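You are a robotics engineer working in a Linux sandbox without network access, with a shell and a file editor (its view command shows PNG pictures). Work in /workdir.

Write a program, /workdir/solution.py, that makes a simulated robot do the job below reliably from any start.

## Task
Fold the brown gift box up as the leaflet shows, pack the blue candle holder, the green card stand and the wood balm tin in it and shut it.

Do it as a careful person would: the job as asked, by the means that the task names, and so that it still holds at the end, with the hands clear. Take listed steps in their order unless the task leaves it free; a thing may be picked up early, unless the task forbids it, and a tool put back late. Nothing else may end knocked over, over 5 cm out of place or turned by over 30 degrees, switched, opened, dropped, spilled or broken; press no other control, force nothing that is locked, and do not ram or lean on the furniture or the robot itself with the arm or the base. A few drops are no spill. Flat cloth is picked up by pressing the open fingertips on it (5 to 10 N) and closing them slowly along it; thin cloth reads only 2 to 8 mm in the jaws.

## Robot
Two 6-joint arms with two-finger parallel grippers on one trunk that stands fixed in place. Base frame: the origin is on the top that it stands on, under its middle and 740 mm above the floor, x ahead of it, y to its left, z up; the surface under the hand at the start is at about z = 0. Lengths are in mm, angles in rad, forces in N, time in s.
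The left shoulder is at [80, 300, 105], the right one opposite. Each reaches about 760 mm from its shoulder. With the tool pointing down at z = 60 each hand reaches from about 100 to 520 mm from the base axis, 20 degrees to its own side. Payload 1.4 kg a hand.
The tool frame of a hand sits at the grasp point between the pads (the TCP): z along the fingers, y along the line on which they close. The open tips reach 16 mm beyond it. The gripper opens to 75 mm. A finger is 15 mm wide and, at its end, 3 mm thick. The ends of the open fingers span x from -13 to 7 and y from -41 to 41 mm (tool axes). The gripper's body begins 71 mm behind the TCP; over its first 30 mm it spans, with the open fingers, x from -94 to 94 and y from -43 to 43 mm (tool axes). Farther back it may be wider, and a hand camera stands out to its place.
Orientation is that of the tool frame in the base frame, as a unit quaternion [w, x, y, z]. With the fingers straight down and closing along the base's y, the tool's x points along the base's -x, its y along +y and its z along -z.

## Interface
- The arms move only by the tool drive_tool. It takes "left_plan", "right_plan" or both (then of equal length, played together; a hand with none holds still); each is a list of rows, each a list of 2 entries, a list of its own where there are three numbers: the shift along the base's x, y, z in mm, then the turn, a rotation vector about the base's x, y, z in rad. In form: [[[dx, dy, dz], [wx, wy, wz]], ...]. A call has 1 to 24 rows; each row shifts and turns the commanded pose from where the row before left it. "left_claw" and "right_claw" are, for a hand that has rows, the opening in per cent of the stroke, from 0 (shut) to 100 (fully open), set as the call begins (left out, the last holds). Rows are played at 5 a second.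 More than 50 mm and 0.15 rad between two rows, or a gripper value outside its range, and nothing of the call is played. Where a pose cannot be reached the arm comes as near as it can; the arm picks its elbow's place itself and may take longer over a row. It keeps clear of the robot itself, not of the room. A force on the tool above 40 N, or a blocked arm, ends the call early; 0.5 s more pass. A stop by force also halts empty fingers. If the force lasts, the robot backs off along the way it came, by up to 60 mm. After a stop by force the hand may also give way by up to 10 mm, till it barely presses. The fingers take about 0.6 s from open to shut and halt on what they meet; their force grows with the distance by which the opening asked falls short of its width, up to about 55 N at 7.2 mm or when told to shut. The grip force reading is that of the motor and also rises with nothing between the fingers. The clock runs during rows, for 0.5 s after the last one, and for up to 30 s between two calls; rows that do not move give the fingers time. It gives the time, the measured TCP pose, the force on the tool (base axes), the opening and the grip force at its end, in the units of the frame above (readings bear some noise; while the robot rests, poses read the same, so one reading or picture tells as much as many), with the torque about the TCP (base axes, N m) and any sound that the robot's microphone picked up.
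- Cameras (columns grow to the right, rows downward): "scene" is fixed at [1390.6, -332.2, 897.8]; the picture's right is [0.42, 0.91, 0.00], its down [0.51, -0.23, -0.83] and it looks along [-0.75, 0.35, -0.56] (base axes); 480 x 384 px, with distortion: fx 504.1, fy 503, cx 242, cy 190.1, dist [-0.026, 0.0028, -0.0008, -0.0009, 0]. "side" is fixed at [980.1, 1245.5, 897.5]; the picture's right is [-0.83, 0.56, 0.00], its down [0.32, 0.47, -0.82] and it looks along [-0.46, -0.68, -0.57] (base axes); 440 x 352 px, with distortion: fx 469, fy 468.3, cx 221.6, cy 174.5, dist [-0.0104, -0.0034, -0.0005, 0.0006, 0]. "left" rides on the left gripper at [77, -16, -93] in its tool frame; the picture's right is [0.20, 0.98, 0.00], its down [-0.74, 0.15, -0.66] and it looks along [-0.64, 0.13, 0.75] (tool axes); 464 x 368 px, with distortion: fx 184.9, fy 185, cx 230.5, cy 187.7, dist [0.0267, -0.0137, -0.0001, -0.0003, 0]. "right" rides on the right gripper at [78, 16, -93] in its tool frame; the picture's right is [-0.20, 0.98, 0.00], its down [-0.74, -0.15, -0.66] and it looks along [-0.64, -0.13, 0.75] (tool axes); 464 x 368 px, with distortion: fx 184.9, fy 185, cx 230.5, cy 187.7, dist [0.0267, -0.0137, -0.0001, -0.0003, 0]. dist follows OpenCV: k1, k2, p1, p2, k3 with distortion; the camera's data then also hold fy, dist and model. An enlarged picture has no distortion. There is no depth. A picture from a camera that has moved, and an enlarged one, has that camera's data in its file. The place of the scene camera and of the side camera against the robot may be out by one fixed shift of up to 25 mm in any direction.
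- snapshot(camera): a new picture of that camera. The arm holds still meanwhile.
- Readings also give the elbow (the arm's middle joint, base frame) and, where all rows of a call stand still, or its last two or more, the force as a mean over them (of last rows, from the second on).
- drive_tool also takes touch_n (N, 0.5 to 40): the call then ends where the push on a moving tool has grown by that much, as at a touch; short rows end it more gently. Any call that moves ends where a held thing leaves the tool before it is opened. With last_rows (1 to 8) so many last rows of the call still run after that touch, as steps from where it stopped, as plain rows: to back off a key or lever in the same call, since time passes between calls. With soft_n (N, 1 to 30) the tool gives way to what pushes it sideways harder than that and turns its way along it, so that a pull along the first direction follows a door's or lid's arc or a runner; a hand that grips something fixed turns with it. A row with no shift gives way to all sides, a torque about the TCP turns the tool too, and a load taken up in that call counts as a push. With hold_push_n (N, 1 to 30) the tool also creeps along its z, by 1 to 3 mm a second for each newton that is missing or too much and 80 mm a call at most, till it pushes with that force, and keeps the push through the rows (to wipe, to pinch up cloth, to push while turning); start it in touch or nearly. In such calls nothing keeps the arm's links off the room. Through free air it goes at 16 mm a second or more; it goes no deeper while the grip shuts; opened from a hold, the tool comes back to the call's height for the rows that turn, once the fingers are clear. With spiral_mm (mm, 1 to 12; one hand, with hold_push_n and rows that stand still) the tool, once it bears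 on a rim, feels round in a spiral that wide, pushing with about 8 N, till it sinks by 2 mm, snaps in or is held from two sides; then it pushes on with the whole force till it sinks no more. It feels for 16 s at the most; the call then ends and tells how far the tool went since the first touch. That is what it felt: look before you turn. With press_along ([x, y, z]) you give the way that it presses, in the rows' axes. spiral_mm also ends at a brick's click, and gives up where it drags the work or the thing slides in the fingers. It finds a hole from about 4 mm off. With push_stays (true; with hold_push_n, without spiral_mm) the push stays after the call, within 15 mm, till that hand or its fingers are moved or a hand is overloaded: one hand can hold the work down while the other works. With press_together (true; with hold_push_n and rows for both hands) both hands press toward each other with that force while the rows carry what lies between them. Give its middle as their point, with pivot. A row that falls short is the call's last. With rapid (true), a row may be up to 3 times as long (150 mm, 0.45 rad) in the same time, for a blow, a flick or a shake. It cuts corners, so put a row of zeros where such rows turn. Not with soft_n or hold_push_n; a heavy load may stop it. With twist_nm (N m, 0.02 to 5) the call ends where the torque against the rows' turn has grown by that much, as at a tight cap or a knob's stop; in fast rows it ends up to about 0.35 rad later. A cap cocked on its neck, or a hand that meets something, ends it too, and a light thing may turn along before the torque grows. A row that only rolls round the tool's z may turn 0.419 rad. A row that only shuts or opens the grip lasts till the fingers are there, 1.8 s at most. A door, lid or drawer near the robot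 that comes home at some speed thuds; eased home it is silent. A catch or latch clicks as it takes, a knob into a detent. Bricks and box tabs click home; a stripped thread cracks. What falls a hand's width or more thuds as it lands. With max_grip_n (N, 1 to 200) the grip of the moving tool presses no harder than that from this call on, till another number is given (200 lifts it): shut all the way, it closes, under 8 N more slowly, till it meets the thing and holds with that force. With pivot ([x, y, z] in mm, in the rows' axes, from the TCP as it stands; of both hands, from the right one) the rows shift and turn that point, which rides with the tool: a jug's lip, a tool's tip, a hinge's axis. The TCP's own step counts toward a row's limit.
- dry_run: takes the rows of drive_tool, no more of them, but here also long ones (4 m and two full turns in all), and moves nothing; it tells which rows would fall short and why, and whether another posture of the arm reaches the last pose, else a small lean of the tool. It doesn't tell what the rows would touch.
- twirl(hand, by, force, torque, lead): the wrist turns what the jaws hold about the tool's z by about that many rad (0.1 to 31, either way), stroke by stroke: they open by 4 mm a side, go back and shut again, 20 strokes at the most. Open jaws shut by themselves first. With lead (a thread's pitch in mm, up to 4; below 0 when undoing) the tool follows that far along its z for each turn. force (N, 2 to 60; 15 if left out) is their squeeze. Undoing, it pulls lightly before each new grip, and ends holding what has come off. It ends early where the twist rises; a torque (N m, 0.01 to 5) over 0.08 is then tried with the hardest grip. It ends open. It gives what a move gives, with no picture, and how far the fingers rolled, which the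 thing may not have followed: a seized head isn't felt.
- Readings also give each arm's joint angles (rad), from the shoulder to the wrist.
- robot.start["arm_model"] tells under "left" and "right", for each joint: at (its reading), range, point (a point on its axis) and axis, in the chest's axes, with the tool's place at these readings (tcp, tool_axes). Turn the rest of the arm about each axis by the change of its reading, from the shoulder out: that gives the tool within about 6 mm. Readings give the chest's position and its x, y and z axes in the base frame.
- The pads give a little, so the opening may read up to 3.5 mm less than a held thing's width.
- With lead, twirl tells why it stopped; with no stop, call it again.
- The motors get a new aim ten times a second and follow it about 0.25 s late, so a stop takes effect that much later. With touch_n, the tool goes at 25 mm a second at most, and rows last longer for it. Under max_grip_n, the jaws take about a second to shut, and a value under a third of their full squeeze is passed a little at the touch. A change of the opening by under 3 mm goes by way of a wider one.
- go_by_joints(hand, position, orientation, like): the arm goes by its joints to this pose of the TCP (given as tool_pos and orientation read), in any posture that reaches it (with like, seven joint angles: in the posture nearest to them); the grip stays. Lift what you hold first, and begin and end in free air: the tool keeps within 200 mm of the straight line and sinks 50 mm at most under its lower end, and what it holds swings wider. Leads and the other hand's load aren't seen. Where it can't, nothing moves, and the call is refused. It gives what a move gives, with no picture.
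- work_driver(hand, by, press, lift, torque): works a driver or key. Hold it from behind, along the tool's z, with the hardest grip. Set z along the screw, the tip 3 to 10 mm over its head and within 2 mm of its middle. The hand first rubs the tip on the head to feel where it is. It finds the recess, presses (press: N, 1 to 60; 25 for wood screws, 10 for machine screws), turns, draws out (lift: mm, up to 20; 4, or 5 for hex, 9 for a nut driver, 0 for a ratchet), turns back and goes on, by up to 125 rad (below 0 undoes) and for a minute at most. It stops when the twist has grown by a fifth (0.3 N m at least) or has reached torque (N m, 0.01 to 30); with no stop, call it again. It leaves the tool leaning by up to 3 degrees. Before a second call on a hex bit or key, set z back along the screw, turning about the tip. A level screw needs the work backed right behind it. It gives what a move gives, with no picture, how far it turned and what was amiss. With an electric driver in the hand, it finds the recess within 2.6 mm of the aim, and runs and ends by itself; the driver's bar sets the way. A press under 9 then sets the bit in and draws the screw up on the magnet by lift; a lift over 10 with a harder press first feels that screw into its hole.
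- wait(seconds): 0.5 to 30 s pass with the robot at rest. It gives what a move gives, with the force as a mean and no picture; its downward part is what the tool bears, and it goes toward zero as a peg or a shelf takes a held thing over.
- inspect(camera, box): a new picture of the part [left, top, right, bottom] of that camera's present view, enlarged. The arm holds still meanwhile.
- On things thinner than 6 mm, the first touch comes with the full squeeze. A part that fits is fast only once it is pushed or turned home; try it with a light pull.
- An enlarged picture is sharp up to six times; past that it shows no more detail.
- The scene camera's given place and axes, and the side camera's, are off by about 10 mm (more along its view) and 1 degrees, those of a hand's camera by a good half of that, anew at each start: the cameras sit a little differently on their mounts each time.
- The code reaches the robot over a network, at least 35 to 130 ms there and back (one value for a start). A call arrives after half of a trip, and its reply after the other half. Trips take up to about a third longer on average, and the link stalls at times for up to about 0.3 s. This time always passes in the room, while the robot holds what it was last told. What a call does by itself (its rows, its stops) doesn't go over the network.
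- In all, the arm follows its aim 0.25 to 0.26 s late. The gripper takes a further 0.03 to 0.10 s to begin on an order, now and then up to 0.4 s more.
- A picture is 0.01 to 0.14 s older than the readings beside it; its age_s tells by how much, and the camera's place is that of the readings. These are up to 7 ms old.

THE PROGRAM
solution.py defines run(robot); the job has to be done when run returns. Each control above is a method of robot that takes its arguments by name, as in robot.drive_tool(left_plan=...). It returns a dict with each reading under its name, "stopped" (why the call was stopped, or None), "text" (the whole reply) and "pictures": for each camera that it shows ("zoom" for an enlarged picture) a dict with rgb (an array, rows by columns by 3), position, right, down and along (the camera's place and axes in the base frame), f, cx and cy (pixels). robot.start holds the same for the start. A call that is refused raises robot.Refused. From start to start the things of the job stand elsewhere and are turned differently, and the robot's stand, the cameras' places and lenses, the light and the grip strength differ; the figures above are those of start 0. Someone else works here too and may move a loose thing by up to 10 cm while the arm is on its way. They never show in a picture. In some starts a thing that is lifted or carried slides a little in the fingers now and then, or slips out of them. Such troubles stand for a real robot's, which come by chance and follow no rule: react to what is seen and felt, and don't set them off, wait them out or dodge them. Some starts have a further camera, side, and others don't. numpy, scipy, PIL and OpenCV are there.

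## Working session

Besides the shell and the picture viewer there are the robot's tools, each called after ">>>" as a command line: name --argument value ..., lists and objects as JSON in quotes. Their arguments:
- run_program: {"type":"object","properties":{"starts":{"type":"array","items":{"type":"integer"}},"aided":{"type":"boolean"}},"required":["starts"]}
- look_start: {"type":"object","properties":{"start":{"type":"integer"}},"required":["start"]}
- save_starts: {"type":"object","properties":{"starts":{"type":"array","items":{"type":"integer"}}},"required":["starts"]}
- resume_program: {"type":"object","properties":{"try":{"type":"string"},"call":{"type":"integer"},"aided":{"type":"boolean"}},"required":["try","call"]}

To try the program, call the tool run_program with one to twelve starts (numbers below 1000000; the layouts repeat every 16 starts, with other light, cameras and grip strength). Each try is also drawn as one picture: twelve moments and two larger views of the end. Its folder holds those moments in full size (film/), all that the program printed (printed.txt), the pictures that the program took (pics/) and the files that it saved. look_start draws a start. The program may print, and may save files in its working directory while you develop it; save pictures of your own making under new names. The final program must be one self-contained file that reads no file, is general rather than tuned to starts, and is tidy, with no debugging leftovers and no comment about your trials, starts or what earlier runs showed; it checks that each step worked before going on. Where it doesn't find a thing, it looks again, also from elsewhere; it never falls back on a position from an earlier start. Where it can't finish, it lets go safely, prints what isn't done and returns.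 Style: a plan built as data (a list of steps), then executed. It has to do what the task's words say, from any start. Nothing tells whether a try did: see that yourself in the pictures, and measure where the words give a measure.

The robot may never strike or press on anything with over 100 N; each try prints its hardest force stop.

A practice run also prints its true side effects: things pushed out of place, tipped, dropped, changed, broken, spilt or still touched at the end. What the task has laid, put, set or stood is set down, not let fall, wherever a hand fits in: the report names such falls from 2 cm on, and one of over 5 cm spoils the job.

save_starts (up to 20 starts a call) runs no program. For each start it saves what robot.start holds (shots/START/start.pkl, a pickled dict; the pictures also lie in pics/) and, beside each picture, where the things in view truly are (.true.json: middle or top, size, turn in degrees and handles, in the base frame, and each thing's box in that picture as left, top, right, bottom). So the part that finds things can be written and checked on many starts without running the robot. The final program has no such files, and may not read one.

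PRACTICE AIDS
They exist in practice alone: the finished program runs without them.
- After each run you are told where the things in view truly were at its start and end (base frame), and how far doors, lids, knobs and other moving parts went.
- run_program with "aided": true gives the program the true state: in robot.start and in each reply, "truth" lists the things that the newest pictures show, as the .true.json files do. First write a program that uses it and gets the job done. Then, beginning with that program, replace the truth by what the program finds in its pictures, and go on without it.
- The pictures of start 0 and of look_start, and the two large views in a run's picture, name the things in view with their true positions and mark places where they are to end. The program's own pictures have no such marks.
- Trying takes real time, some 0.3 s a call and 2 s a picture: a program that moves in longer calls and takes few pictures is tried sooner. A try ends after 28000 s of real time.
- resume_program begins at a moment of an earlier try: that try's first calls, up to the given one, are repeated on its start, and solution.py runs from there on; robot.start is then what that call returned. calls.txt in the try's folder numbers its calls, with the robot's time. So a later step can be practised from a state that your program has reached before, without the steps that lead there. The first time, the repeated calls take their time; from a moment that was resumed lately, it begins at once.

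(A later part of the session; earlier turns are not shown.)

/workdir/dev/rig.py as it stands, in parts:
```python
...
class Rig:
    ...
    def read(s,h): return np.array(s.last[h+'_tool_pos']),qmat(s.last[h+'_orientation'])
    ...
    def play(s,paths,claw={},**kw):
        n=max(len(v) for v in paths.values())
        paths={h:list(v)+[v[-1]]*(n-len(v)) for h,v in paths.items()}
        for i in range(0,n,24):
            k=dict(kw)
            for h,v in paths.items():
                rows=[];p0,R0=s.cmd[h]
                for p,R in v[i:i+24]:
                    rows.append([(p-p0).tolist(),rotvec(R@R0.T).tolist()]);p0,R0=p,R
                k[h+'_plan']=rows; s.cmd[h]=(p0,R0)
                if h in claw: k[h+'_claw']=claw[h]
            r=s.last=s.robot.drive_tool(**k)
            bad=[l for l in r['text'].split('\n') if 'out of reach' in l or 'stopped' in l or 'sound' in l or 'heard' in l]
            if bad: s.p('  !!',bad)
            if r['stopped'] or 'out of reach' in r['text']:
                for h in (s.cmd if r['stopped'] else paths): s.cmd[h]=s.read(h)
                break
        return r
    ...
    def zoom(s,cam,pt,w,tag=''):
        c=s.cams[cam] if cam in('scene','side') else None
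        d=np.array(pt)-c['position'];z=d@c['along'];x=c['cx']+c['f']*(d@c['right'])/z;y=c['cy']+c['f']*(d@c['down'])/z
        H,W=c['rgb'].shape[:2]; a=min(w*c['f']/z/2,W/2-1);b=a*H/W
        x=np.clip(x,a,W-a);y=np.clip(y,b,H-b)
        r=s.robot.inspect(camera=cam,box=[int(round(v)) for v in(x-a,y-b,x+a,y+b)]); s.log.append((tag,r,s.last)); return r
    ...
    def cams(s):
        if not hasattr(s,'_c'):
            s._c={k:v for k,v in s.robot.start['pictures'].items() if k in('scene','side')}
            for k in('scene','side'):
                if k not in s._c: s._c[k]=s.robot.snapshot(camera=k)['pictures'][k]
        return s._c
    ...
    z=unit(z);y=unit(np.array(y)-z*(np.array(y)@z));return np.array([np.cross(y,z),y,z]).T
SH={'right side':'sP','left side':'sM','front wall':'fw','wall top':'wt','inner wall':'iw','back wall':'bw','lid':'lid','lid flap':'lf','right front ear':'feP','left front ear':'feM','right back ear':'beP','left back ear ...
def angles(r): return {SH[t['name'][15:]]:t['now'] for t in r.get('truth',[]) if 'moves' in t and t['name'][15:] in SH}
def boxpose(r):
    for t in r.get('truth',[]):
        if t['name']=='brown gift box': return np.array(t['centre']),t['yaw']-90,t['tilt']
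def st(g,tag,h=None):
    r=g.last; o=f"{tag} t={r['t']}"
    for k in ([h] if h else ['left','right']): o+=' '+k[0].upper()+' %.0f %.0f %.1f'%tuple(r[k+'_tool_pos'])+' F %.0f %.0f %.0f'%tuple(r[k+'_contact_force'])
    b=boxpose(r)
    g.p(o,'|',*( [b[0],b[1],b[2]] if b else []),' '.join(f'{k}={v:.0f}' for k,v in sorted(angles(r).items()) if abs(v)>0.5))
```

```bash
mkdir -p /workdir/src; cd /workdir; cat > src/10_base.py <<'E'
"""Folds the gift box, packs the candle holder, the card stand and the balm tin, and shuts it.

Lengths are in mm, forces in N, fold angles in degrees and joint angles in rad.
Poses are 4 x 4 matrices.
"""
import cv2
import numpy as np
from scipy.optimize import least_squares
from scipy.spatial.transform import Rotation

X, Y, Z = np.eye(3)
LEFT, RIGHT = "left", "right"


class Trouble(Exception):
    """A step did not work."""


# ---------------------------------------------------------------- geometry

def unit(vector):
    vector = np.asarray(vector, float)
    return vector / (np.linalg.norm(vector, axis=-1, keepdims=True) + 1e-12)


def pose(position=(0, 0, 0), axes=np.eye(3)):
    result = np.eye(4)
    result[:3, :3], result[:3, 3] = axes, position
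    return result


def shift(x=0, y=0, z=0):
    return pose((x, y, z))


def turn(axis, degrees, point=(0, 0, 0)):
    """The rotation about a line through a point."""
    x, y, z = axis
    skew = np.array([[0, -z, y], [z, 0, -x], [-y, x, 0]])
    angle = np.radians(degrees)
    axes = np.eye(3) + np.sin(angle) * skew + (1 - np.cos(angle)) * skew @ skew
    return pose(point - axes @ point, axes)


def twist(six):
    return pose(six[:3], Rotation.from_rotvec(six[3:]).as_matrix())


def untwist(frame):
    return np.r_[frame[:3, 3], Rotation.from_matrix(frame[:3, :3]).as_rotvec()]


def inverse(frame):
    return pose(-frame[:3, :3].T @ frame[:3, 3], frame[:3, :3].T)


def carry(frame, points):
    return np.asarray(points, float) @ frame[:3, :3].T + frame[:3, 3]


def difference(start, end):
    """Shift and rotation vector, in the outer axes, that lead from one pose to another."""
    return untwist(pose(end[:3, 3] - start[:3, 3], end[:3, :3] @ start[:3, :3].T))


def advance(frame, six):
    return pose(frame[:3, 3] + six[:3], twist(six)[:3, :3] @ frame[:3, :3])


def squared_up(columns):
    return Rotation.from_matrix(np.array(columns, float).T).as_matrix()


def on_table(x, y, heading):
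    return shift(x, y) @ turn(Z, heading)


DOWN = turn(Y, 180)


# ---------------------------------------------------------------- arms

JOINTS = [0, 1, 3, 4, 5, 6]
STIFFNESS = np.array([200, 200, 200, 16, 14, 12])  # N m per rad
# Spread of what the readings hide: joint offsets, sag per N m, and the camera's mount.
ERROR_SPREAD = np.r_[[0.03] * 6, [0.003, 0.004, 0.01, 0.01], [4] * 3, [0.01] * 3]


class Arm:
    """Kinematics of one arm, with the errors that its readings do not show."""

    def __init__(self, start, side):
        model, chest = start["arm_model"][side], np.array(start["chest position"])
        self.side = side
        self.home = np.array(model["at"])[JOINTS]
        self.limits = np.array(model["range"])[JOINTS]
        self.points = np.array(model["point"])[JOINTS] + chest
        self.axes = unit(np.array(model["axis"])[JOINTS])
        self.tool = pose(np.array(model["tcp"]) + chest, squared_up(model["tool_axes"]))
        self.errors = np.zeros(len(ERROR_SPREAD))
        self.take(start)
        self.aim = self.joints
        self.mount = inverse(self.forward(self.joints)) @ View(start["pictures"][side]).frame

    def take(self, reply):
        w, *xyz = reply[self.side + "_orientation"]
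        tool = pose(reply[self.side + "_tool_pos"], Rotation.from_quat([*xyz, w]).as_matrix())
        self.joints = self.solve(tool, np.array(reply[self.side + "_joint angles"])[JOINTS])
        self.opening = reply[self.side + "_opening"]
        self.force = np.array(reply[self.side + "_contact_force"])

    def chain(self, joints):
        """The tool's pose, and a point on and the direction of each joint's axis."""
        frame, points, axes = np.eye(4), [], []
        for point, axis, angle in zip(self.points, self.axes, np.degrees(joints - self.home)):
            points.append(carry(frame, point))
            axes.append(frame[:3, :3] @ axis)
            frame = frame @ turn(axis, angle, point)
        return frame @ self.tool, np.array(points), np.array(axes)

    def forward(self, joints):
        return self.chain(joints)[0]

    def solve(self, target, joints):
        for _ in range(60):
            tool, points, axes = self.chain(joints)
            miss = difference(tool, target) * [1, 1, 1, 200, 200, 200]
            if np.linalg.norm(miss) < 0.03:
                break
            slope = np.hstack([np.cross(axes, tool[:3, 3] - points), 200 * axes])
            step = np.linalg.solve(slope @ slope.T + 20 * np.eye(6), slope @ miss)
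            joints = joints + step * min(1, 0.4 / np.abs(step).max())
        return joints

    def posture(self, target):
        """The joint angles that put the tool at a pose, or None if it is out of reach."""
        joints = self.solve(target, self.home)
        room = np.minimum(joints - self.limits[:, 0], self.limits[:, 1] - joints).min()
        miss = np.linalg.norm(difference(self.forward(joints), target)[:3])
        return joints if room > 0.04 and miss < 1 else None

    def hidden(self, joints):
        """How far the links stand from what the motors read."""
        tool, points, axes = self.chain(joints)
        masses = [(1.4, points[1:3].mean(0)), (0.9, points[2:4].mean(0)), (0.45, points[3:5].mean(0)),
                  (0.35, points[5]), (0.6, carry(tool, (-44, 0, -90)))]
        torques = [sum(np.cross(centre - points[i], -0.00981 * mass * Z) @ axes[i]
                       for mass, centre in masses[i - 1:]) for i in range(1, 5)]
        return self.errors[:6] + np.r_[0, self.errors[6:10] * torques, 0]

    def true_tool(self, joints=None):
        joints = self.joints if joints is None else joints
        return self.forward(joints + self.hidden(joints))

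    def true_camera(self, joints):
        return self.true_tool(joints) @ self.mount @ twist(self.errors[10:])

    def order(self, target, near, force=(0, 0, 0)):
        """The motor angles at which the tool truly stands at a pose while its tips exert a force."""
        joints = self.solve(target, near)
        tool, points, axes = self.chain(joints)
        torques = np.cross(axes, carry(tool, 16 * Z) - points) @ np.asarray(force) / 1000
        return joints - self.hidden(joints) + torques / STIFFNESS


E
cat > src/20_carton.py <<'E'
# ---------------------------------------------------------------- the carton

CARD = 3.0  # thickness


def both_halves(half):
    return half + [(u, -v) for u, v in reversed(half)]


def list_panels():
    """name: (parent, point on the crease, direction away from it, outline) on the flat blank.

    The origin is the middle of the floor; x leads to the front wall and y to the side marked +.
    """
    panels = {
        "floor": (None, (0, 0), (1, 0), both_halves([(81.5, 86.5), (-81.5, 86.5)])),
        "front": ("floor", (81.5, 0), (1, 0), both_halves([(130.7, 88.2), (81.5, 88.2)])),
        "top": ("front", (130.7, 0), (1, 0), both_halves([(137.4, 84), (130.7, 84)])),
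        "inner": ("top", (137.4, 0), (1, 0), both_halves([(185, 81.3), (137.4, 84)])),
        "back": ("floor", (-81.5, 0), (-1, 0), both_halves([(-81.5, 86.6), (-131, 86.6)])),
        "lid": ("back", (-131, 0), (-1, 0), both_halves([(-131, 82.3), (-282.5, 82.3)])),
        "flap": ("lid", (-282.5, 0), (-1, 0), both_halves([(-282.5, 77), (-322.8, 65.5)])),
    }
    paired = {
        "side": ("floor", (0, 86.5), (0, 1), [(78.4, 86.5), (78.4, 135.8), (-78.4, 135.8), (-78.4, 86.5)]),
        "front ear": ("side", (78.4, 86.5), (1, 0),
                      [(78.4, 90), (137.7, 90), (137.7, 124), (118, 133.7), (78.4, 133.7)]),
        "back ear": ("side", (-78.4, 86.5), (-1, 0),
                     [(-78.4, 133.7), (-114.5, 133.7), (-134, 123.7), (-134, 90), (-78.4, 90)]),
        "wing": ("lid", (-206, 82.3), (0, 1),
                 [(-137, 82.3), (-138.6, 90.5), (-144, 99), (-153, 107), (-165.5, 115.5), (-181.4, 123),
                  (-260, 123), (-275.5, 82.3)]),
    }
    for mark, sign in (("+", 1), ("-", -1)):
        for name, (parent, (u, v), (du, dv), outline) in paired.items():
            panels[name + mark] = (parent + mark if parent in paired else parent, (u, sign * v),
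                                   (du, sign * dv), [(a, sign * b) for a, b in outline][::sign])
    return panels


PANELS = list_panels()


class Carton:
    """Where the carton lies and how far each crease is folded."""

    def __init__(self, place, folds=None):
        self.place = np.array(place, float)
        self.folds = dict(folds or dict.fromkeys(PANELS, 0.0))

    @property
    def frame(self):
        return on_table(*self.place)

    def panel(self, name, angle=None):
        """Takes points of the flat blank to where this panel has them."""
        parent, point, outward, _ = PANELS[name]
        if parent is None:
            return self.frame
        angle = self.folds[name] if angle is None else angle
        return self.panel(parent) @ turn(np.cross([*outward, 0], Z), angle, np.array([*point, CARD / 2]))

    def crease(self, name, angle=None):
        """A panel's own frame: origin on its crease, x out along it, z off its inner face."""
        _, point, (du, dv), _ = PANELS[name]
        return self.panel(name, angle) @ shift(*point, CARD / 2) @ turn(Z, np.degrees(np.arctan2(dv, du)))


E
cat > src/30_see.py <<'E'
# ---------------------------------------------------------------- seeing

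class View:
    """A picture with its camera."""

    def __init__(self, picture):
        self.rgb = np.asarray(picture["rgb"], np.float32)
        self.frame = pose(picture["position"],
                          squared_up([picture["right"], picture["down"], picture["along"]]))
        self.focal = np.array([picture["f"], picture.get("fy", picture["f"])])
        self.centre = np.array([picture["cx"], picture["cy"]])
        self.lens = np.array(picture.get("dist", np.zeros(5)))

    def pixels(self, points, frame=None):
        local = carry(inverse(self.frame if frame is None else frame), points)
        x, y = np.moveaxis(local[..., :2] / np.maximum(local[..., 2:], 1), -1, 0)
        k1, k2, p1, p2, k3 = self.lens
        rr = np.minimum(x * x + y * y, 3)
        xy = np.clip(x * y, -3, 3)
        gain = 1 + k1 * rr + k2 * rr ** 2 + k3 * rr ** 3
        return np.stack([x * gain + 2 * p1 * xy + p2 * (rr + 2 * np.minimum(x * x, 3)),
                         y * gain + 2 * p2 * xy + p1 * (rr + 2 * np.minimum(y * y, 3))], -1) * self.focal + self.centre


E
cat > src/40_move.py <<'E'
# ---------------------------------------------------------------- moving

class Hands:
    """Moves the two arms to true poses."""

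    def __init__(self, robot):
        self.robot = robot
        self.arms = {side: Arm(robot.start, side) for side in (LEFT, RIGHT)}
        self.goals = {side: arm.true_tool() for side, arm in self.arms.items()}

    def take(self, reply):
        for arm in self.arms.values():
            arm.take(reply)
        return reply

    def wait(self, seconds=0.5):
        return self.take(self.robot.wait(seconds=seconds))

    def play(self, paths, claws=None, **options):
        """Plays lists of motor angles, a row each; tells whether all were played."""
        count = max(len(path) for path in paths.values())
        for first in range(0, count, 24):
            call = dict(options)
            for side, path in paths.items():
                arm = self.arms[side]
                part = [arm.aim] + (path + [path[-1]] * count)[first:min(first + 24, count)]
                tools = [arm.forward(joints) for joints in part]
                call[side + "_plan"] = [difference(a, b).reshape(2, 3).tolist() for a, b in zip(tools, tools[1:])]
                if claws and claws.get(side) is not None:
                    call[side + "_claw"] = min(100.0, claws[side] / 0.75)
                arm.aim = part[-1]
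            reply = self.take(self.robot.drive_tool(**call))
            if reply["stopped"] or "out of reach" in reply["text"]:
                for side in self.arms if reply["stopped"] else paths:
                    self.arms[side].aim = self.arms[side].joints
                    self.goals[side] = self.arms[side].true_tool()
                return False
        return True

    def rows(self, side, start, end, pace):
        """Motor angles from one posture to another, in rows of at most so many mm."""
        arm, count = self.arms[side], 1
        while True:
            path = [start + (end - start) * i / count for i in range(count + 1)]
            tools = [arm.forward(joints) for joints in path]
            steps = np.array([difference(a, b) for a, b in zip(tools, tools[1:])]).reshape(-1, 2, 3)
            excess = (np.linalg.norm(steps, axis=2) / [pace, 0.145]).max()
            if excess <= 1:
                return path[1:]
            count = int(count * excess) + 1

    def route(self, side, targets, force=(0, 0, 0), pace=35):
        """Rows along straight lines through poses, each alone or paired with the force to exert there."""
        arm, path = self.arms[side], [self.arms[side].aim]
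        for target in targets:
            target, push = target if isinstance(target, tuple) else (target, force)
            step = difference(self.goals[side], target)
            count = int(max(np.linalg.norm(step[:3]) / (0.9 * pace), np.linalg.norm(step[3:]) / 0.13)) + 1
            for i in range(1, count + 1):
                joints = arm.order(advance(self.goals[side], step * i / count), path[-1], push)
                path += self.rows(side, path[-1], joints, pace)
            self.goals[side] = target
        return path[1:]

    def move(self, side, *targets, claw=None, force=(0, 0, 0), pace=35, **options):
        return self.play({side: self.route(side, targets, force, pace)}, {side: claw}, **options)

    def swing(self, side, target, claw=None):
        """Goes to a pose by the joints."""
        arm = self.arms[side]
        self.goals[side] = target
        return self.play({side: self.rows(side, arm.aim, arm.order(target, arm.home), 45)}, {side: claw})

    def claw(self, side, opening, **options):
        return self.play({side: [self.arms[side].aim] * 2}, {side: opening}, **options)


E
cat > dev/build.py <<'E'
import glob
def source(): return ''.join(open(f).read() for f in sorted(glob.glob('/workdir/src/*.py'))).rstrip()+'\n'
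if __name__=='__main__': open('/workdir/dev/sol.py','w').write(source())
E
cat > dev/spy.py <<'E'
"""development wrapper: logs calls, keeps pictures"""
import pickle,numpy as np,time
SH={'right side':'side+','left side':'side-','front wall':'front','wall top':'top','inner wall':'inner','back wall':'back','lid':'lid','lid flap':'flap','right front ear':'front ear+','left front ear':'front ear-','right back ear':'back ear+','left back ear':'back ear-','right lid wing':'wing+','left lid wing':'wing-'}
np.set_printoptions(precision=1,suppress=True,linewidth=220)
class Spy:
    def __init__(s,robot):
        s.r=robot; s.start=robot.start; s.Refused=robot.Refused; s.log=[('start',robot.start)]; s.f=open('out.txt','w'); s.tag=''; s.last=robot.start
        s.folds={}; s.place=None; s.tilt=0; s.things={}; s.note(robot.start); s.t0=time.time()
    def p(s,*a): print(*a,file=s.f,flush=True)
    def note(s,r):
        s.fresh=set()
        for t in r.get('truth') or []:
            s.things[t['name']]=t
            if 'moves' in t and t['name'][15:] in SH: s.folds[SH[t['name'][15:]]]=t['now']; s.fresh.add(SH[t['name'][15:]])
            if t['name']=='brown gift box': s.place=np.array([*t['centre'][:2],t['yaw']-90]); s.tilt=t['tilt']; s.z=t['centre'][2]
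    def __getattr__(s,n):
        def f(**k):
            r=getattr(s.r,n)(**k); s.note(r)
            if r.get('pictures'): s.log.append((s.tag,r,s.last,None if s.place is None else s.place.copy(),dict(s.folds)))
            if 't' in r: s.last=r
            bad=[l[:150] for l in r['text'].split('\n') if ('out of reach' in l or 'stopped' in l or 'sound' in l or 'heard' in l or 'click' in l) and 'as was asked' not in l]
            if bad: s.p('  !!',r.get('t'),bad)
            return r
        return f
    def st(s,tag,h=None,names=None):
        r=s.last; o=f"{tag} t={r['t']}"
        for k in ([h] if h else ['left','right']): o+=' '+k[0].upper()+' F %.0f %.0f %.0f'%tuple(r[k+'_contact_force'])+' o%.1f'%r[k+'_opening']
        s.p(o,'|',s.place,s.tilt,' '.join(f"{k.replace('front ear','fe').replace('back ear','be')}={v:.0f}"+('' if k in s.fresh else '?') for k,v in sorted(s.folds.items()) if (abs(v)>1.5 if names is None else k in names)))
    def zoom(s,cam,pt,w,tag=''):
        if not hasattr(s,'cams') or callable(s.cams): s.cams={}
        if cam not in s.cams:
            try: s.cams[cam]=s.r.snapshot(camera=cam)['pictures'][cam]
            except s.Refused: return
        c=s.cams[cam]
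        d=np.array(pt)-c['position'];z=d@c['along'];x=c['cx']+c['f']*(d@c['right'])/z;y=c['cy']+c['f']*(d@c['down'])/z
        H,W=c['rgb'].shape[:2]; a=min(w*c['f']/z/2,W/2-1);b=a*H/W
        x=np.clip(x,a,W-a);y=np.clip(y,b,H-b); s.tag=tag
        return s.inspect(camera=cam,box=[int(round(v)) for v in(x-a,y-b,x+a,y+b)])
    def save(s): pickle.dump(s.log,open('log.pkl','wb')); s.p('real',round(time.time()-s.t0))
E
python3 dev/build.py
cat > dev/views.py <<'E'
from sol import *
def eye_pose(arm,target,out,side,roll,d):
    b=arm.points[0]; az=np.degrees(np.arctan2(target[1]-b[1],target[0]-b[0]))
    R=turn(Z,az)@turn(Y,-out)@turn(X,side)@turn(Z,roll)@DOWN
    return pose(np.array(target)-carry(R@arm.mount,d*unit([0,-.35,1])),R[:3,:3])
VL=[(8,0,0,230),(-5,0,50,180),(12,0,100,220),(15,-35,95,240),(12,-40,40,240),(10,-40,-40,230),(10,0,-100,200),(15,35,-95,240),(10,40,-30,240),(10,40,50,230),(40,0,80,260),(45,0,0,270),(40,0,-80,260)]
VR=[(35,0,0,260),(45,0,60,300),(50,0,100,260),(30,20,90,230),(35,25,0,240),(35,-25,0,240),(40,-20,-60,260),(50,0,-100,260),(55,0,0,300)]
if __name__=='__main__':
    import pickle
    s=pickle.load(open('/workdir/shots/0/start.pkl','rb'));np.set_printoptions(precision=2,suppress=True)
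    for h,V,t in((LEFT,VL,(370,270,0)),(RIGHT,VR,(370,210,0))):
        a=Arm(s,h)
        for v in V: T=eye_pose(a,t,*v);print(v,T[:3,3].round(),(T@a.mount)[:3,3].round(),a.posture(T))
E
cd dev; python3 views.py
```

```text
(8, 0, 0, 230) [348. 271. 118.] [257. 264. 200.] [0.1  0.1  1.73 1.17 1.57 0.  ]
(-5, 0, 50, 180) [384. 281.  73.] [348. 213. 169.] [-0.03  0.41  1.54  1.27  1.58  0.75]
(12, 0, 100, 220) [347. 271. 108.] [350. 196. 206.] [-0.07 -0.14  2.05  1.03  1.54  1.58]
(15, -35, 95, 240) [350. 339. 108.] [341. 331. 230.] [-0.57  0.29  1.81  1.27  0.95  0.83]
(12, -40, 40, 240) [351. 350. 100.] [281. 369. 199.] [-0.51  0.46  1.58  1.41  0.9  -0.1 ]
(10, -40, -40, 230) [358. 351.  88.] [289. 447. 123.] [-0.41  0.35  1.63  1.41  0.89 -1.35]
(10, 0, -100, 200) [354. 266.  91.] [343. 347. 183.] [ 0.28 -0.07  2.05  0.99  1.6  -1.56]
(15, 35, -95, 240) [334. 206. 107.] [295. 221. 223.] [ 0.77  0.29  1.82  1.27  2.19 -0.83]
(10, 40, -30, 240) [337. 192.  98.] [243. 160. 171.] [0.69 0.48 1.54 1.44 2.22 0.24]
(10, 40, 50, 230) [344. 191.  87.] [292.  82. 107.] [0.6  0.33 1.65 1.41 2.25 1.53]
(40, 0, 80, 260) [274. 263. 114.] [208. 189. 187.] [-0.13 -0.85  2.57  0.74  1.42  1.22]
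(45, 0, 0, 270) [245. 278.  97.] [123. 274. 108.] [ 0.14 -0.99  2.61  0.73  1.6   0.03]
(40, 0, -80, 260) [272. 295. 110.] [197. 377. 162.] [ 0.35 -0.88  2.59  0.75  1.73 -1.2 ]
(35, 0, 0, 260) [315. 128. 112.] [241.  36. 144.] [1.04 0.49 1.34 0.7  1.58 0.01]
(45, 0, 60, 300) [314.  72. 115.] [311. -46. 144.] [ 1.07  0.12  1.95  0.28  1.6  -1.02]
(50, 0, 100, 260) [325. 103.  94.] [355.   0. 153.] [ 1.1   0.2   2.11 -0.04  1.63 -1.7 ]
(30, 20, 90, 230) [380. 137.  95.] [447.  45. 140.] [ 0.89  0.61  1.24  0.81  1.16 -1.7 ]
(35, 25, 0, 240) [375. 118.  92.] [337.   6. 122.] [ 0.77  0.74  1.04  0.86  1.   -0.25]
(35, -25, 0, 240) [282. 176.  90.] [180. 112. 109.] [1.29 0.76 1.02 0.88 2.15 0.26]
(40, -20, -60, 260) [267. 168.  99.] [149. 171. 131.] [1.23 0.44 1.53 0.54 2.05 1.23]
(50, 0, -100, 260) [300. 125. 101.] [210. 118. 183.] [ 0.95  0.21  2.07 -0.01  1.51  1.7 ]
(55, 0, 0, 300) [275.  69.  81.] [199. -26.  71.] [ 1.05  0.04  2.24 -0.1   1.59  0.01]
```

```bash
cd /workdir; cat > dev/views.py <<'E'
from sol import *
import pickle,vis
np.set_printoptions(precision=2,suppress=True,linewidth=200)
def held(arm,p,out,side,roll):
    b=arm.points[0]; az=np.degrees(np.arctan2(p[1]-b[1],p[0]-b[0]))
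    return shift(*p)@turn(Z,az)@turn(Y,-out)@turn(X,side)@turn(Z,roll)@DOWN
s=pickle.load(open('/workdir/shots/0/start.pkl','rb'));rng=np.random.default_rng(0)
P0,T0,N0=vis.outline(8);place=np.array([400,270,0.]);B=on_table(*place);P=carry(B,P0)
for h in (LEFT,RIGHT):
    a=Arm(s,h);V=View(s['pictures'][h]);m=np.zeros((368,464));m[:175]=1;m[:260,:60]=1;m[:260,-60:]=1
    def jac(f,q):
        o=[]
        for e in np.eye(19)*1e-4:
            a.errors=e[:16];T1=inverse(on_table(*(place+e[16:])))@f(q);a.errors=np.zeros(16);o.append(difference(inverse(B)@f(q),T1)/1e-4)
        return np.array(o).T
    C=[]
    while len(C)<260:
        p=10*np.round(np.array([rng.uniform(260,540),rng.uniform(120,400) if h==LEFT else rng.uniform(60,300),rng.uniform(80,230)])/10)
        v=[5*round(x/5) for x in(rng.uniform(-15,75),rng.uniform(-45,45),rng.uniform(-115,115))]
        T=held(a,p,*v);q=a.posture(T)
        if q is None or np.minimum(q-a.limits[:,0],a.limits[:,1]-q).min()<.12: continue
        F=T@a.mount;c=F[:3,3];body=carry(T,[(x,y,-71) for x in(-94,94) for y in(-43,43)])
        if c[2]<110 or c[0]<210 or body[:,2].min()<75: continue
        x=V.pixels(P,F);ok=(carry(inverse(F),P)[:,2]>30)&(x[:,0]>15)&(x[:,0]<449)&(x[:,1]>15)&(x[:,1]<360);ok[ok]=m[x[ok,1].astype(int),x[ok,0].astype(int)]>0
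        ok&=unit(c-P)[:,2]>.4
        if ok.mean()<.42: continue
        t=unit(V.pixels(P+T0,F)-x)[ok];n=t[:,::-1]*[1,-1]
        J=np.array([((V.pixels(P[ok],advance(F,e*1e-4))-x[ok])*n).sum(1)/1e-4 for e in np.eye(6)]).T
        S=np.linalg.inv(J.T@J)*.7**2+np.diag([.5**2]*3+[.003**2]*3);G=jac(a.true_camera,q)
        C.append((tuple(int(k) for k in(*p,*v)),G.T@np.linalg.solve(S,G),ok.mean(),q))
    Wk=[]
    while len(Wk)<30:
        p=np.array([rng.uniform(250,550),rng.uniform(130,410) if h==LEFT else rng.uniform(100,280),rng.uniform(16,100)])
        q=a.posture(held(a,p,rng.uniform(-10,60),rng.uniform(-60,60),rng.uniform(-110,110)))
        if q is not None: Wk.append(jac(a.true_tool,q)[:3])
    Wk=np.vstack(Wk);H=np.diag(np.r_[ERROR_SPREAD,50,50,10]**-2.);sel=[]
    for k in range(12):
        sc=[np.trace(Wk@np.linalg.solve(H+c[1],Wk.T)) for c in C];i=int(np.argmin(sc));c=C.pop(i);H=H+c[1];sel.append(c);print(h,c[0],round(c[2],2),np.sqrt(sc[i]/30).round(2),c[3])
    q=a.home;o=[]
    while sel: i=int(np.argmin([np.abs(c[3]-q).max() if o else c[3][5] for c in sel]));c=sel.pop(i);q=c[3];o.append(c[0])
    print(o)
E
cd dev; time python3 views.py
```

```text
left (450, 240, 140, 15, 25, 5) 0.44 9.13 [0.32 0.47 1.22 1.27 2.04 0.27]
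left (290, 280, 110, 60, 0, 110) 0.42 4.17 [-0.39 -1.18  2.93  0.4   1.16  1.66]
left (460, 370, 170, 25, -40, -90) 0.44 2.09 [-0.38  0.22  1.51  1.15  0.8  -1.84]
left (340, 240, 120, 15, -45, 100) 0.53 1.56 [-0.31  0.23  1.94  1.25  0.79  1.  ]
left (300, 220, 130, 10, 40, -105) 0.63 1.37 [ 0.88  0.09  2.01  1.34  2.23 -1.11]
left (460, 130, 150, 25, 40, 85) 0.44 1.22 [0.6  0.34 1.43 1.1  2.34 1.73]
left (400, 180, 90, -5, -15, 110) 0.44 1.12 [0.11 0.42 1.51 1.35 1.34 1.69]
left (350, 310, 100, 30, 15, 50) 0.44 1.04 [ 0.01 -0.29  2.23  0.69  1.86  0.91]
left (340, 210, 110, 30, 0, -40) 0.53 0.99 [ 0.43 -0.25  2.17  0.71  1.63 -0.6 ]
left (410, 300, 130, 0, 20, -115) 0.55 0.94 [ 0.28  0.31  1.55  1.39  1.91 -1.71]
left (300, 380, 110, 30, -35, 50) 0.47 0.9 [-0.83 -0.07  2.16  0.94  0.79  0.24]
left (470, 270, 140, 15, 5, -5) 0.43 0.87 [ 0.12  0.49  1.15  1.25  1.67 -0.04]
[(460, 370, 170, 25, -40, -90), (410, 300, 130, 0, 20, -115), (300, 220, 130, 10, 40, -105), (340, 210, 110, 30, 0, -40), (450, 240, 140, 15, 25, 5), (470, 270, 140, 15, 5, -5), (300, 380, 110, 30, -35, 50), (340, 240, 120, 15, -45, 100), (400, 180, 90, -5, -15, 110), (350, 310, 100, 30, 15, 50), (460, 130, 150, 25, 40, 85), (290, 280, 110, 60, 0, 110)]
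right (350, 190, 100, 35, -25, 60) 0.42 8.27 [ 1.24  0.94  0.77  0.92  2.12 -0.85]
right (320, 80, 170, 30, 35, -110) 0.66 4.24 [0.65 0.47 1.38 1.   0.83 1.54]
right (320, 120, 140, 65, -10, -95) 0.51 1.96 [ 0.97  0.12  2.22 -0.34  1.71  1.64]
right (440, 120, 120, 50, 45, -90) 0.48 1.44 [0.55 0.91 1.02 0.6  0.59 1.23]
right (290, 190, 160, 30, 30, 75) 0.44 1.21 [ 1.03  0.73  0.79  1.15  1.   -1.41]
right (280, 170, 90, 20, -30, 65) 0.52 1.09 [ 1.37  1.01  0.65  1.28  2.16 -0.87]
right (310, 130, 180, 50, 35, 90) 0.45 1.0 [ 0.89  0.21  1.71  0.43  0.84 -1.71]
right (320, 100, 160, 15, 10, -110) 0.52 0.94 [0.83 0.58 1.02 1.31 1.36 1.76]
right (540, 120, 170, 50, 35, 90) 0.48 0.89 [ 0.6   0.83  0.81  0.68  0.87 -1.67]
right (370, 200, 200, 45, -25, -105) 0.42 0.86 [1.08 0.57 1.1  0.72 2.06 1.89]
right (320, 90, 150, 75, 40, -110) 0.44 0.82 [ 0.62  0.42  2.06 -0.51  0.53  1.74]
right (380, 140, 120, 20, -5, 80) 0.47 0.79 [ 1.06  0.99  0.43  1.38  1.7  -1.29]
[(310, 130, 180, 50, 35, 90), (540, 120, 170, 50, 35, 90), (290, 190, 160, 30, 30, 75), (380, 140, 120, 20, -5, 80), (280, 170, 90, 20, -30, 65), (350, 190, 100, 35, -25, 60), (440, 120, 120, 50, 45, -90), (320, 80, 170, 30, 35, -110), (320, 100, 160, 15, 10, -110), (370, 200, 200, 45, -25, -105), (320, 120, 140, 65, -10, -95), (320, 90, 150, 75, 40, -110)]
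real	1m25.701s
user	1m25.750s
sys	0m0.096s
```

```bash
cd /workdir; ls src dev
cat > solution.py <<'E'
import sys; sys.path.insert(0,'/workdir/dev')
from sol import *
from spy import Spy
def held(arm,p,out,side,roll):
    b=arm.points[0]; az=np.degrees(np.arctan2(p[1]-b[1],p[0]-b[0]))
    return shift(*p)@turn(Z,az)@turn(Y,-out)@turn(X,side)@turn(Z,roll)@DOWN
VL=[(460, 370, 170, 25, -40, -90), (410, 300, 130, 0, 20, -115), (300, 220, 130, 10, 40, -105), (340, 210, 110, 30, 0, -40), (450, 240, 140, 15, 25, 5), (470, 270, 140, 15, 5, -5), (330, 380, 110, 30, -35, 50), (340, 240, 120, 15, -45, 100), (400, 180, 90, -5, -15, 110), (350, 310, 100, 30, 15, 50), (460, 130, 150, 25, 40, 85), (380, 280, 110, 55, 0, 110)]
VR=[(310, 130, 180, 50, 35, 90), (540, 120, 170, 50, 35, 90), (290, 190, 160, 30, 30, 75), (380, 140, 120, 20, -5, 80), (280, 170, 90, 20, -30, 65), (350, 190, 100, 35, -25, 60), (440, 120, 120, 50, 45, -90), (320, 80, 170, 30, 35, -110), (320, 100, 160, 15, 10, -110), (370, 200, 200, 45, -25, -105), (320, 120, 140, 65, -10, -95), (320, 90, 150, 75, 40, -110)]
def run(robot):
    g=Spy(robot); H=Hands(g)
    for h,V in((LEFT,VL),(RIGHT,VR)):
        a=H.arms[h]
        for v in V:
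            H.swing(h,held(a,v[:3],*v[3:]),claw=75); H.wait(); g.tag=h; g.snapshot(camera=h)
            g.p(v,np.degrees(a.joints-a.aim).round(2).tolist(),difference(a.forward(a.aim),a.forward(a.joints))[:3],a.force)
        if h==LEFT: H.swing(h,held(a,(420,480,160),20,0,0))
    g.save()
E
```

```text
dev:
__pycache__
build.py
kin.py
mont.py
rig.py
sol.py
spy.py
views.py
vis.py

src:
10_base.py
20_carton.py
30_see.py
40_move.py
```

>>> run_program --starts '[5,6,8,17]' --aided true

```text
start 5: the program ran to its end; ended at 83 s after 73 calls; force stops 0; side effects: none; picture: runs/017_start5/film.png
truly, at the start (base frame, mm): brown gift box middle [338.0, 247.0, 2.0], turned 113.0 degrees; blue candle holder middle [324.0, -17.0, 14.0], turned 84.0 degrees; brown gift box inside top [336.0, 246.0, 3.0], turned 113.0 degrees; green card stand middle [409.0, -26.0, 14.0], turned 84.0 degrees; wood balm tin middle [494.0, -34.0, 14.0], turned 84.0 degrees; folded green t-shirt middle [455.0, -245.0, 31.0], turned 91.0 degrees; brown gift box front wall middle [436.0, 288.0, 2.0], turned to -0.0 degrees (shut 90.0, open 0.0); folded green t-shirt middle [445.0, -249.0, 10.0], turned 89.0 degrees; brown gift box wall top middle [462.0, 299.0, 2.0], turned to -0.0 degrees (shut 90.0, open 0.0); brown gift box inner wall middle [487.0, 309.0, 2.0], turned to 0.0 degrees (shut 90.0, open 0.0); brown gift box right front ear middle [394.0, 391.0, 2.0], turned to -0.0 degrees (shut 90.0, open 0.0); brown gift box right side middle [295.0, 349.0, 2.0], turned to 0.0 degrees (shut 90.0, open 0.0); brown gift box left front ear middle [480.0, 186.0, 2.0], turned to -0.0 degrees (shut 90.0, open 0.0); brown gift box left side middle [381.0, 144.0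, 2.0], turned to 0.0 degrees (shut 90.0, open 0.0); blue t-shirt middle [208.0, -283.0, 31.0], its own corners (two of the hem, then the upper outer ends) [[285.0, -276.0, 1.0], [213.0, -286.0, 1.0], [157.0, -182.0, 1.0], [262.0, -358.0, 1.0]], the middle of its top edge [123.0, -259.0, 5.0], 20% lying open; brown gift box back wall middle [240.0, 205.0, 2.0], turned to -0.0 degrees (shut 90.0, open 0.0)
truly, at the end (base frame, mm): brown gift box middle [338.0, 247.0, 2.0], turned 113.0 degrees; blue candle holder middle [324.0, -17.0, 14.0], turned 84.0 degrees; brown gift box inside top [336.0, 246.0, 3.0], turned 113.0 degrees; green card stand middle [409.0, -26.0, 14.0], turned 84.0 degrees; wood balm tin middle [494.0, -34.0, 14.0], turned 84.0 degrees; brown gift box left back ear middle [284.0, 103.0, 2.0], turned to 0.0 degrees (shut 90.0, open 0.0); brown gift box left side middle [381.0, 144.0, 2.0], turned to -0.0 degrees (shut 90.0, open 0.0); brown gift box right front ear middle [394.0, 391.0, 2.0], turned to 0.0 degrees (shut 90.0, open 0.0); grey order tray middle [409.0, -26.0, 6.0], turned 84.0 degrees; brown gift box back wall middle [240.0, 205.0, 2.0], turned to -0.0 degrees (shut 90.0, open 0.0); brown gift box left lid wing middle [183.0, 72.0, 2.0], turned to 0.0 degrees (shut 90.0, open 0.0); brown gift box left front ear middle [480.0, 186.0, 2.0], turned to 0.0 degrees (shut 90.0, open 0.0); brown gift box right side middle [295.0, 349.0, 2.0], turned to 0.0 degrees (shut 90.0, open 0.0); brown gift box lid middle [147.0, 166.0, 2.0], turned to -0.0 degrees (shut 90.0, open 0.0); brown gift box inner wall middle [487.0, 309.0, 2.0], turned to -0.0 degrees (shut 90.0, open 0.0); brown gift box wall top middle [462.0, 299.0, 2.0], turned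 to -0.0 degrees (shut 90.0, open 0.0)
truly, parts that move: brown gift box front wall turns from 90 (shut) to 0 (open) degrees: -0 at the start, -0 to -0 on the way, 0 at the end; brown gift box wall top turns from 90 (shut) to 0 (open) degrees: -0 at the start, -0 to -0 on the way, -0 at the end; brown gift box inner wall turns from 90 (shut) to 0 (open) degrees: 0 at the start, 0 to 0 on the way, -0 at the end; brown gift box right front ear turns from 90 (shut) to 0 (open) degrees: -0 at the start, -0 to -0 on the way, 0 at the end; brown gift box right side turns from 90 (shut) to 0 (open) degrees: 0 at the start, 0 to 0 on the way, 0 at the end; brown gift box left front ear turns from 90 (shut) to 0 (open) degrees: -0 at the start, -0 to -0 on the way, 0 at the end; brown gift box left side turns from 90 (shut) to 0 (open) degrees: 0 at the start, 0 to 0 on the way, -0 at the end; brown gift box back wall turns from 90 (shut) to 0 (open) degrees: -0 at the start, -0 to -0 on the way, -0 at the end

start 6: the program ran to its end; ended at 81 s after 73 calls; force stops 0; side effects: none; picture: runs/017_start6/film.png
truly, at the start (base frame, mm): brown gift box middle [295.0, 245.0, 2.0], turned 108.0 degrees; blue candle holder middle [310.0, -42.0, 14.0], turned 92.0 degrees; brown gift box inside top [294.0, 245.0, 3.0], turned 108.0 degrees; green card stand middle [395.0, -38.0, 14.0], turned 92.0 degrees; wood balm tin middle [480.0, -35.0, 14.0], turned 92.0 degrees; brown gift box front wall middle [397.0, 278.0, 2.0], turned to 0.0 degrees (shut 90.0, open 0.0); brown gift box wall top middle [423.0, 286.0, 2.0], turned to -0.0 degrees (shut 90.0, open 0.0); brown gift box inner wall middle [449.0, 294.0, 2.0], turned to -0.0 degrees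 (shut 90.0, open 0.0); folded green t-shirt middle [455.0, -245.0, 31.0], turned 91.0 degrees; folded green t-shirt middle [445.0, -249.0, 10.0], turned 89.0 degrees; brown gift box right front ear middle [364.0, 384.0, 2.0], turned to 0.0 degrees (shut 90.0, open 0.0); brown gift box left front ear middle [431.0, 172.0, 2.0], turned to 0.0 degrees (shut 90.0, open 0.0); brown gift box right side middle [262.0, 351.0, 2.0], turned to 0.0 degrees (shut 90.0, open 0.0); brown gift box left side middle [329.0, 139.0, 2.0], turned to 0.0 degrees (shut 90.0, open 0.0); blue t-shirt middle [208.0, -283.0, 31.0], its own corners (two of the hem, then the upper outer ends) [[285.0, -276.0, 1.0], [213.0, -286.0, 1.0], [157.0, -182.0, 1.0], [262.0, -358.0, 1.0]], the middle of its top edge [123.0, -259.0, 5.0], 20% lying open; brown gift box back wall middle [194.0, 213.0, 2.0], turned to 0.0 degrees (shut 90.0, open 0.0)
truly, at the end (base frame, mm): brown gift box middle [295.0, 245.0, 2.0], turned 108.0 degrees; blue candle holder middle [310.0, -42.0, 14.0], turned 92.0 degrees; brown gift box inside top [294.0, 245.0, 3.0], turned 108.0 degrees; green card stand middle [395.0, -38.0, 14.0], turned 92.0 degrees; wood balm tin middle [480.0, -35.0, 14.0], turned 92.0 degrees; brown gift box left side middle [329.0, 139.0, 2.0], turned to 0.0 degrees (shut 90.0, open 0.0); brown gift box left back ear middle [228.0, 107.0, 2.0], turned to 0.0 degrees (shut 90.0, open 0.0); brown gift box right front ear middle [364.0, 384.0, 2.0], turned to 0.0 degrees (shut 90.0, open 0.0); brown gift box left front ear middle [431.0, 172.0, 2.0], turned to 0.0 degrees (shut 90.0, open 0.0); grey order tray middle [395.0, -38.0, 6.0], turned 92.0 degrees; brown gift box back wall middle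 [194.0, 213.0, 2.0], turned to 0.0 degrees (shut 90.0, open 0.0); brown gift box inner wall middle [449.0, 294.0, 2.0], turned to -0.0 degrees (shut 90.0, open 0.0); brown gift box wall top middle [423.0, 286.0, 2.0], turned to -0.0 degrees (shut 90.0, open 0.0); brown gift box left lid wing middle [125.0, 85.0, 2.0], turned to -0.0 degrees (shut 90.0, open 0.0); brown gift box front wall middle [397.0, 278.0, 2.0], turned to 0.0 degrees (shut 90.0, open 0.0); brown gift box right side middle [262.0, 351.0, 2.0], turned to 0.0 degrees (shut 90.0, open 0.0)
truly, parts that move: brown gift box front wall turns from 90 (shut) to 0 (open) degrees: 0 at the start, 0 to 0 on the way, 0 at the end; brown gift box wall top turns from 90 (shut) to 0 (open) degrees: -0 at the start, -0 to -0 on the way, -0 at the end; brown gift box inner wall turns from 90 (shut) to 0 (open) degrees: -0 at the start, -0 to -0 on the way, -0 at the end; brown gift box right front ear turns from 90 (shut) to 0 (open) degrees: 0 at the start, 0 to 0 on the way, 0 at the end; brown gift box left front ear turns from 90 (shut) to 0 (open) degrees: 0 at the start, 0 to 0 on the way, 0 at the end; brown gift box right side turns from 90 (shut) to 0 (open) degrees: 0 at the start, 0 to 0 on the way, 0 at the end; brown gift box left side turns from 90 (shut) to 0 (open) degrees: 0 at the start, 0 to 0 on the way, 0 at the end; brown gift box back wall turns from 90 (shut) to 0 (open) degrees: 0 at the start, 0 to 0 on the way, 0 at the end

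start 8: the program ran to its end; ended at 87 s after 73 calls; force stops 0; side effects: none; picture: runs/017_start8/film.png
truly, at the start (base frame, mm): brown gift box middle [462.0, 274.0, 2.0], turned 111.0 degrees; blue candle holder middle [200.0, 2.0, 14.0], turned 77.0 degrees; brown gift box inside top [461.0, 273.0, 3.0], turned 111.0 degrees; green card stand middle [283.0, -18.0, 14.0], turned 77.0 degrees; wood balm tin middle [366.0, -38.0, 14.0], turned 77.0 degrees; folded green t-shirt middle [455.0, -245.0, 31.0], turned 91.0 degrees; folded green t-shirt middle [445.0, -249.0, 10.0], turned 89.0 degrees; brown gift box back wall middle [363.0, 236.0, 2.0], turned to -0.0 degrees (shut 90.0, open 0.0); brown gift box right side middle [422.0, 378.0, 2.0], turned to 0.0 degrees (shut 90.0, open 0.0); brown gift box right back ear middle [324.0, 340.0, 2.0], turned to 0.0 degrees (shut 90.0, open 0.0); brown gift box front wall middle [561.0, 312.0, 2.0], turned to -0.0 degrees (shut 90.0, open 0.0); brown gift box lid middle [269.0, 199.0, 2.0], turned to 0.0 degrees (shut 90.0, open 0.0); brown gift box left side middle [502.0, 170.0, 2.0], turned to 0.0 degrees (shut 90.0, open 0.0); brown gift box left back ear middle [403.0, 132.0, 2.0], turned to 0.0 degrees (shut 90.0, open 0.0); brown gift box right lid wing middle [229.0, 292.0, 2.0], turned to 0.0 degrees (shut 90.0, open 0.0); brown gift box right front ear middle [522.0, 416.0, 2.0], turned to -0.0 degrees (shut 90.0, open 0.0)
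truly, at the end (base frame, mm): brown gift box middle [462.0, 274.0, 2.0], turned 111.0 degrees; blue candle holder middle [200.0, 2.0, 14.0], turned 77.0 degrees; brown gift box inside top [461.0, 273.0, 3.0], turned 111.0 degrees; green card stand middle [283.0, -18.0, 14.0], turned 77.0 degrees; wood balm tin middle [366.0, -38.0, 14.0], turned 77.0 degrees; brown gift box left lid wing middle [302.0, 104.0, 2.0], turned to 0.0 degrees (shut 90.0, open 0.0); brown gift box left back ear middle [403.0, 132.0, 2.0], turned to 0.0 degrees (shut 90.0, open 0.0); brown gift box right side middle [422.0, 378.0, 2.0], turned to 0.0 degrees (shut 90.0, open 0.0); grey order tray middle [283.0, -18.0, 6.0], turned 77.0 degrees; brown gift box lid middle [269.0, 199.0, 2.0], turned to 0.0 degrees (shut 90.0, open 0.0); brown gift box right front ear middle [522.0, 416.0, 2.0], turned to -0.0 degrees (shut 90.0, open 0.0); brown gift box back wall middle [363.0, 236.0, 2.0], turned to -0.0 degrees (shut 90.0, open 0.0); brown gift box lid flap middle [179.0, 165.0, 2.0], turned to 0.0 degrees (shut 90.0, open 0.0); brown gift box right back ear middle [324.0, 340.0, 2.0], turned to 0.0 degrees (shut 90.0, open 0.0); brown gift box left side middle [502.0, 170.0, 2.0], turned to 0.0 degrees (shut 90.0, open 0.0); brown gift box front wall middle [561.0, 312.0, 2.0], turned to -0.0 degrees (shut 90.0, open 0.0)
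truly, parts that move: brown gift box back wall turns from 90 (shut) to 0 (open) degrees: -0 at the start, -0 to -0 on the way, -0 at the end; brown gift box right side turns from 90 (shut) to 0 (open) degrees: 0 at the start, 0 to 0 on the way, 0 at the end; brown gift box right back ear turns from 90 (shut) to 0 (open) degrees: 0 at the start, 0 to 0 on the way, 0 at the end; brown gift box front wall turns from 90 (shut) to 0 (open) degrees: -0 at the start, -0 to -0 on the way, -0 at the end; brown gift box lid turns from 90 (shut) to 0 (open) degrees: 0 at the start, 0 to 0 on the way, 0 at the end; brown gift box left side turns from 90 (shut) to 0 (open) degrees: 0 at the start, 0 to 0 on the way, 0 at the end; brown gift box left back ear turns from 90 (shut) to 0 (open) degrees: 0 at the start, 0 to 0 on the way, 0 at the end; brown gift box right lid wing turns from 90 (shut) to 0 (open) degrees: 0 at the start, 0 to 0 on the way, 0 at the end

start 17: the program ran to its end; ended at 83 s after 73 calls; force stops 0; side effects: none; picture: runs/017_start17/film.png
truly, at the start (base frame, mm): brown gift box middle [344.0, 231.0, 2.0], turned 86.0 degrees; blue candle holder middle [379.0, -5.0, 14.0], turned -91.0 degrees; brown gift box inside top [342.0, 231.0, 3.0], turned 86.0 degrees; green card stand middle [294.0, -4.0, 14.0], turned -91.0 degrees; wood balm tin middle [209.0, -3.0, 14.0], turned -91.0 degrees; folded green t-shirt middle [455.0, -245.0, 31.0], turned 91.0 degrees; folded green t-shirt middle [445.0, -249.0, 10.0], turned 89.0 degrees; brown gift box right side middle [350.0, 342.0, 2.0], turned to 0.0 degrees (shut 90.0, open 0.0); brown gift box right front ear middle [458.0, 335.0, 2.0], turned to -0.0 degrees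 (shut 90.0, open 0.0); brown gift box front wall middle [450.0, 225.0, 2.0], turned to -0.0 degrees (shut 90.0, open 0.0); brown gift box wall top middle [477.0, 223.0, 2.0], turned to -0.0 degrees (shut 90.0, open 0.0); brown gift box inner wall middle [505.0, 221.0, 2.0], turned to 0.0 degrees (shut 90.0, open 0.0); brown gift box right back ear middle [245.0, 348.0, 2.0], turned to 0.0 degrees (shut 90.0, open 0.0); brown gift box back wall middle [238.0, 238.0, 2.0], turned to -0.0 degrees (shut 90.0, open 0.0); blue t-shirt middle [208.0, -283.0, 31.0], its own corners (two of the hem, then the upper outer ends) [[285.0, -276.0, 1.0], [213.0, -286.0, 1.0], [157.0, -182.0, 1.0], [262.0, -358.0, 1.0]], the middle of its top edge [123.0, -259.0, 5.0], 20% lying open; brown gift box left side middle [337.0, 120.0, 2.0], turned to 0.0 degrees (shut 90.0, open 0.0)
truly, at the end (base frame, mm): brown gift box middle [344.0, 231.0, 2.0], turned 86.0 degrees; blue candle holder middle [379.0, -5.0, 14.0], turned -91.0 degrees; brown gift box inside top [342.0, 231.0, 3.0], turned 86.0 degrees; green card stand middle [294.0, -4.0, 14.0], turned -91.0 degrees; wood balm tin middle [209.0, -3.0, 14.0], turned -91.0 degrees; brown gift box left side middle [337.0, 120.0, 2.0], turned to 0.0 degrees (shut 90.0, open 0.0); grey order tray middle [294.0, -4.0, 6.0], turned -91.0 degrees; brown gift box left back ear middle [231.0, 127.0, 2.0], turned to 0.0 degrees (shut 90.0, open 0.0); brown gift box left front ear middle [444.0, 114.0, 2.0], turned to 0.0 degrees (shut 90.0, open 0.0); brown gift box right front ear middle [458.0, 335.0, 2.0], turned to 0.0 degrees (shut 90.0, open 0.0); brown gift box right side middle [350.0, 342.0, 2.0], turned to -0.0 degrees (shut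 90.0, open 0.0); brown gift box back wall middle [238.0, 238.0, 2.0], turned to -0.0 degrees (shut 90.0, open 0.0); brown gift box front wall middle [450.0, 225.0, 2.0], turned to 0.0 degrees (shut 90.0, open 0.0); brown gift box left lid wing middle [127.0, 144.0, 2.0], turned to 0.0 degrees (shut 90.0, open 0.0); brown gift box wall top middle [477.0, 223.0, 2.0], turned to -0.0 degrees (shut 90.0, open 0.0); brown gift box right back ear middle [245.0, 348.0, 2.0], turned to 0.0 degrees (shut 90.0, open 0.0)
truly, parts that move: brown gift box right side turns from 90 (shut) to 0 (open) degrees: 0 at the start, 0 to 0 on the way, -0 at the end; brown gift box right front ear turns from 90 (shut) to 0 (open) degrees: -0 at the start, -0 to -0 on the way, 0 at the end; brown gift box front wall turns from 90 (shut) to 0 (open) degrees: -0 at the start, -0 to -0 on the way, 0 at the end; brown gift box wall top turns from 90 (shut) to 0 (open) degrees: -0 at the start, -0 to -0 on the way, -0 at the end; brown gift box inner wall turns from 90 (shut) to 0 (open) degrees: 0 at the start, 0 to 0 on the way, -0 at the end; brown gift box right back ear turns from 90 (shut) to 0 (open) degrees: 0 at the start, 0 to 0 on the way, 0 at the end; brown gift box back wall turns from 90 (shut) to 0 (open) degrees: -0 at the start, -0 to -0 on the way, -0 at the end; brown gift box left side turns from 90 (shut) to 0 (open) degrees: 0 at the start, 0 to 0 on the way, 0 at the end
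```

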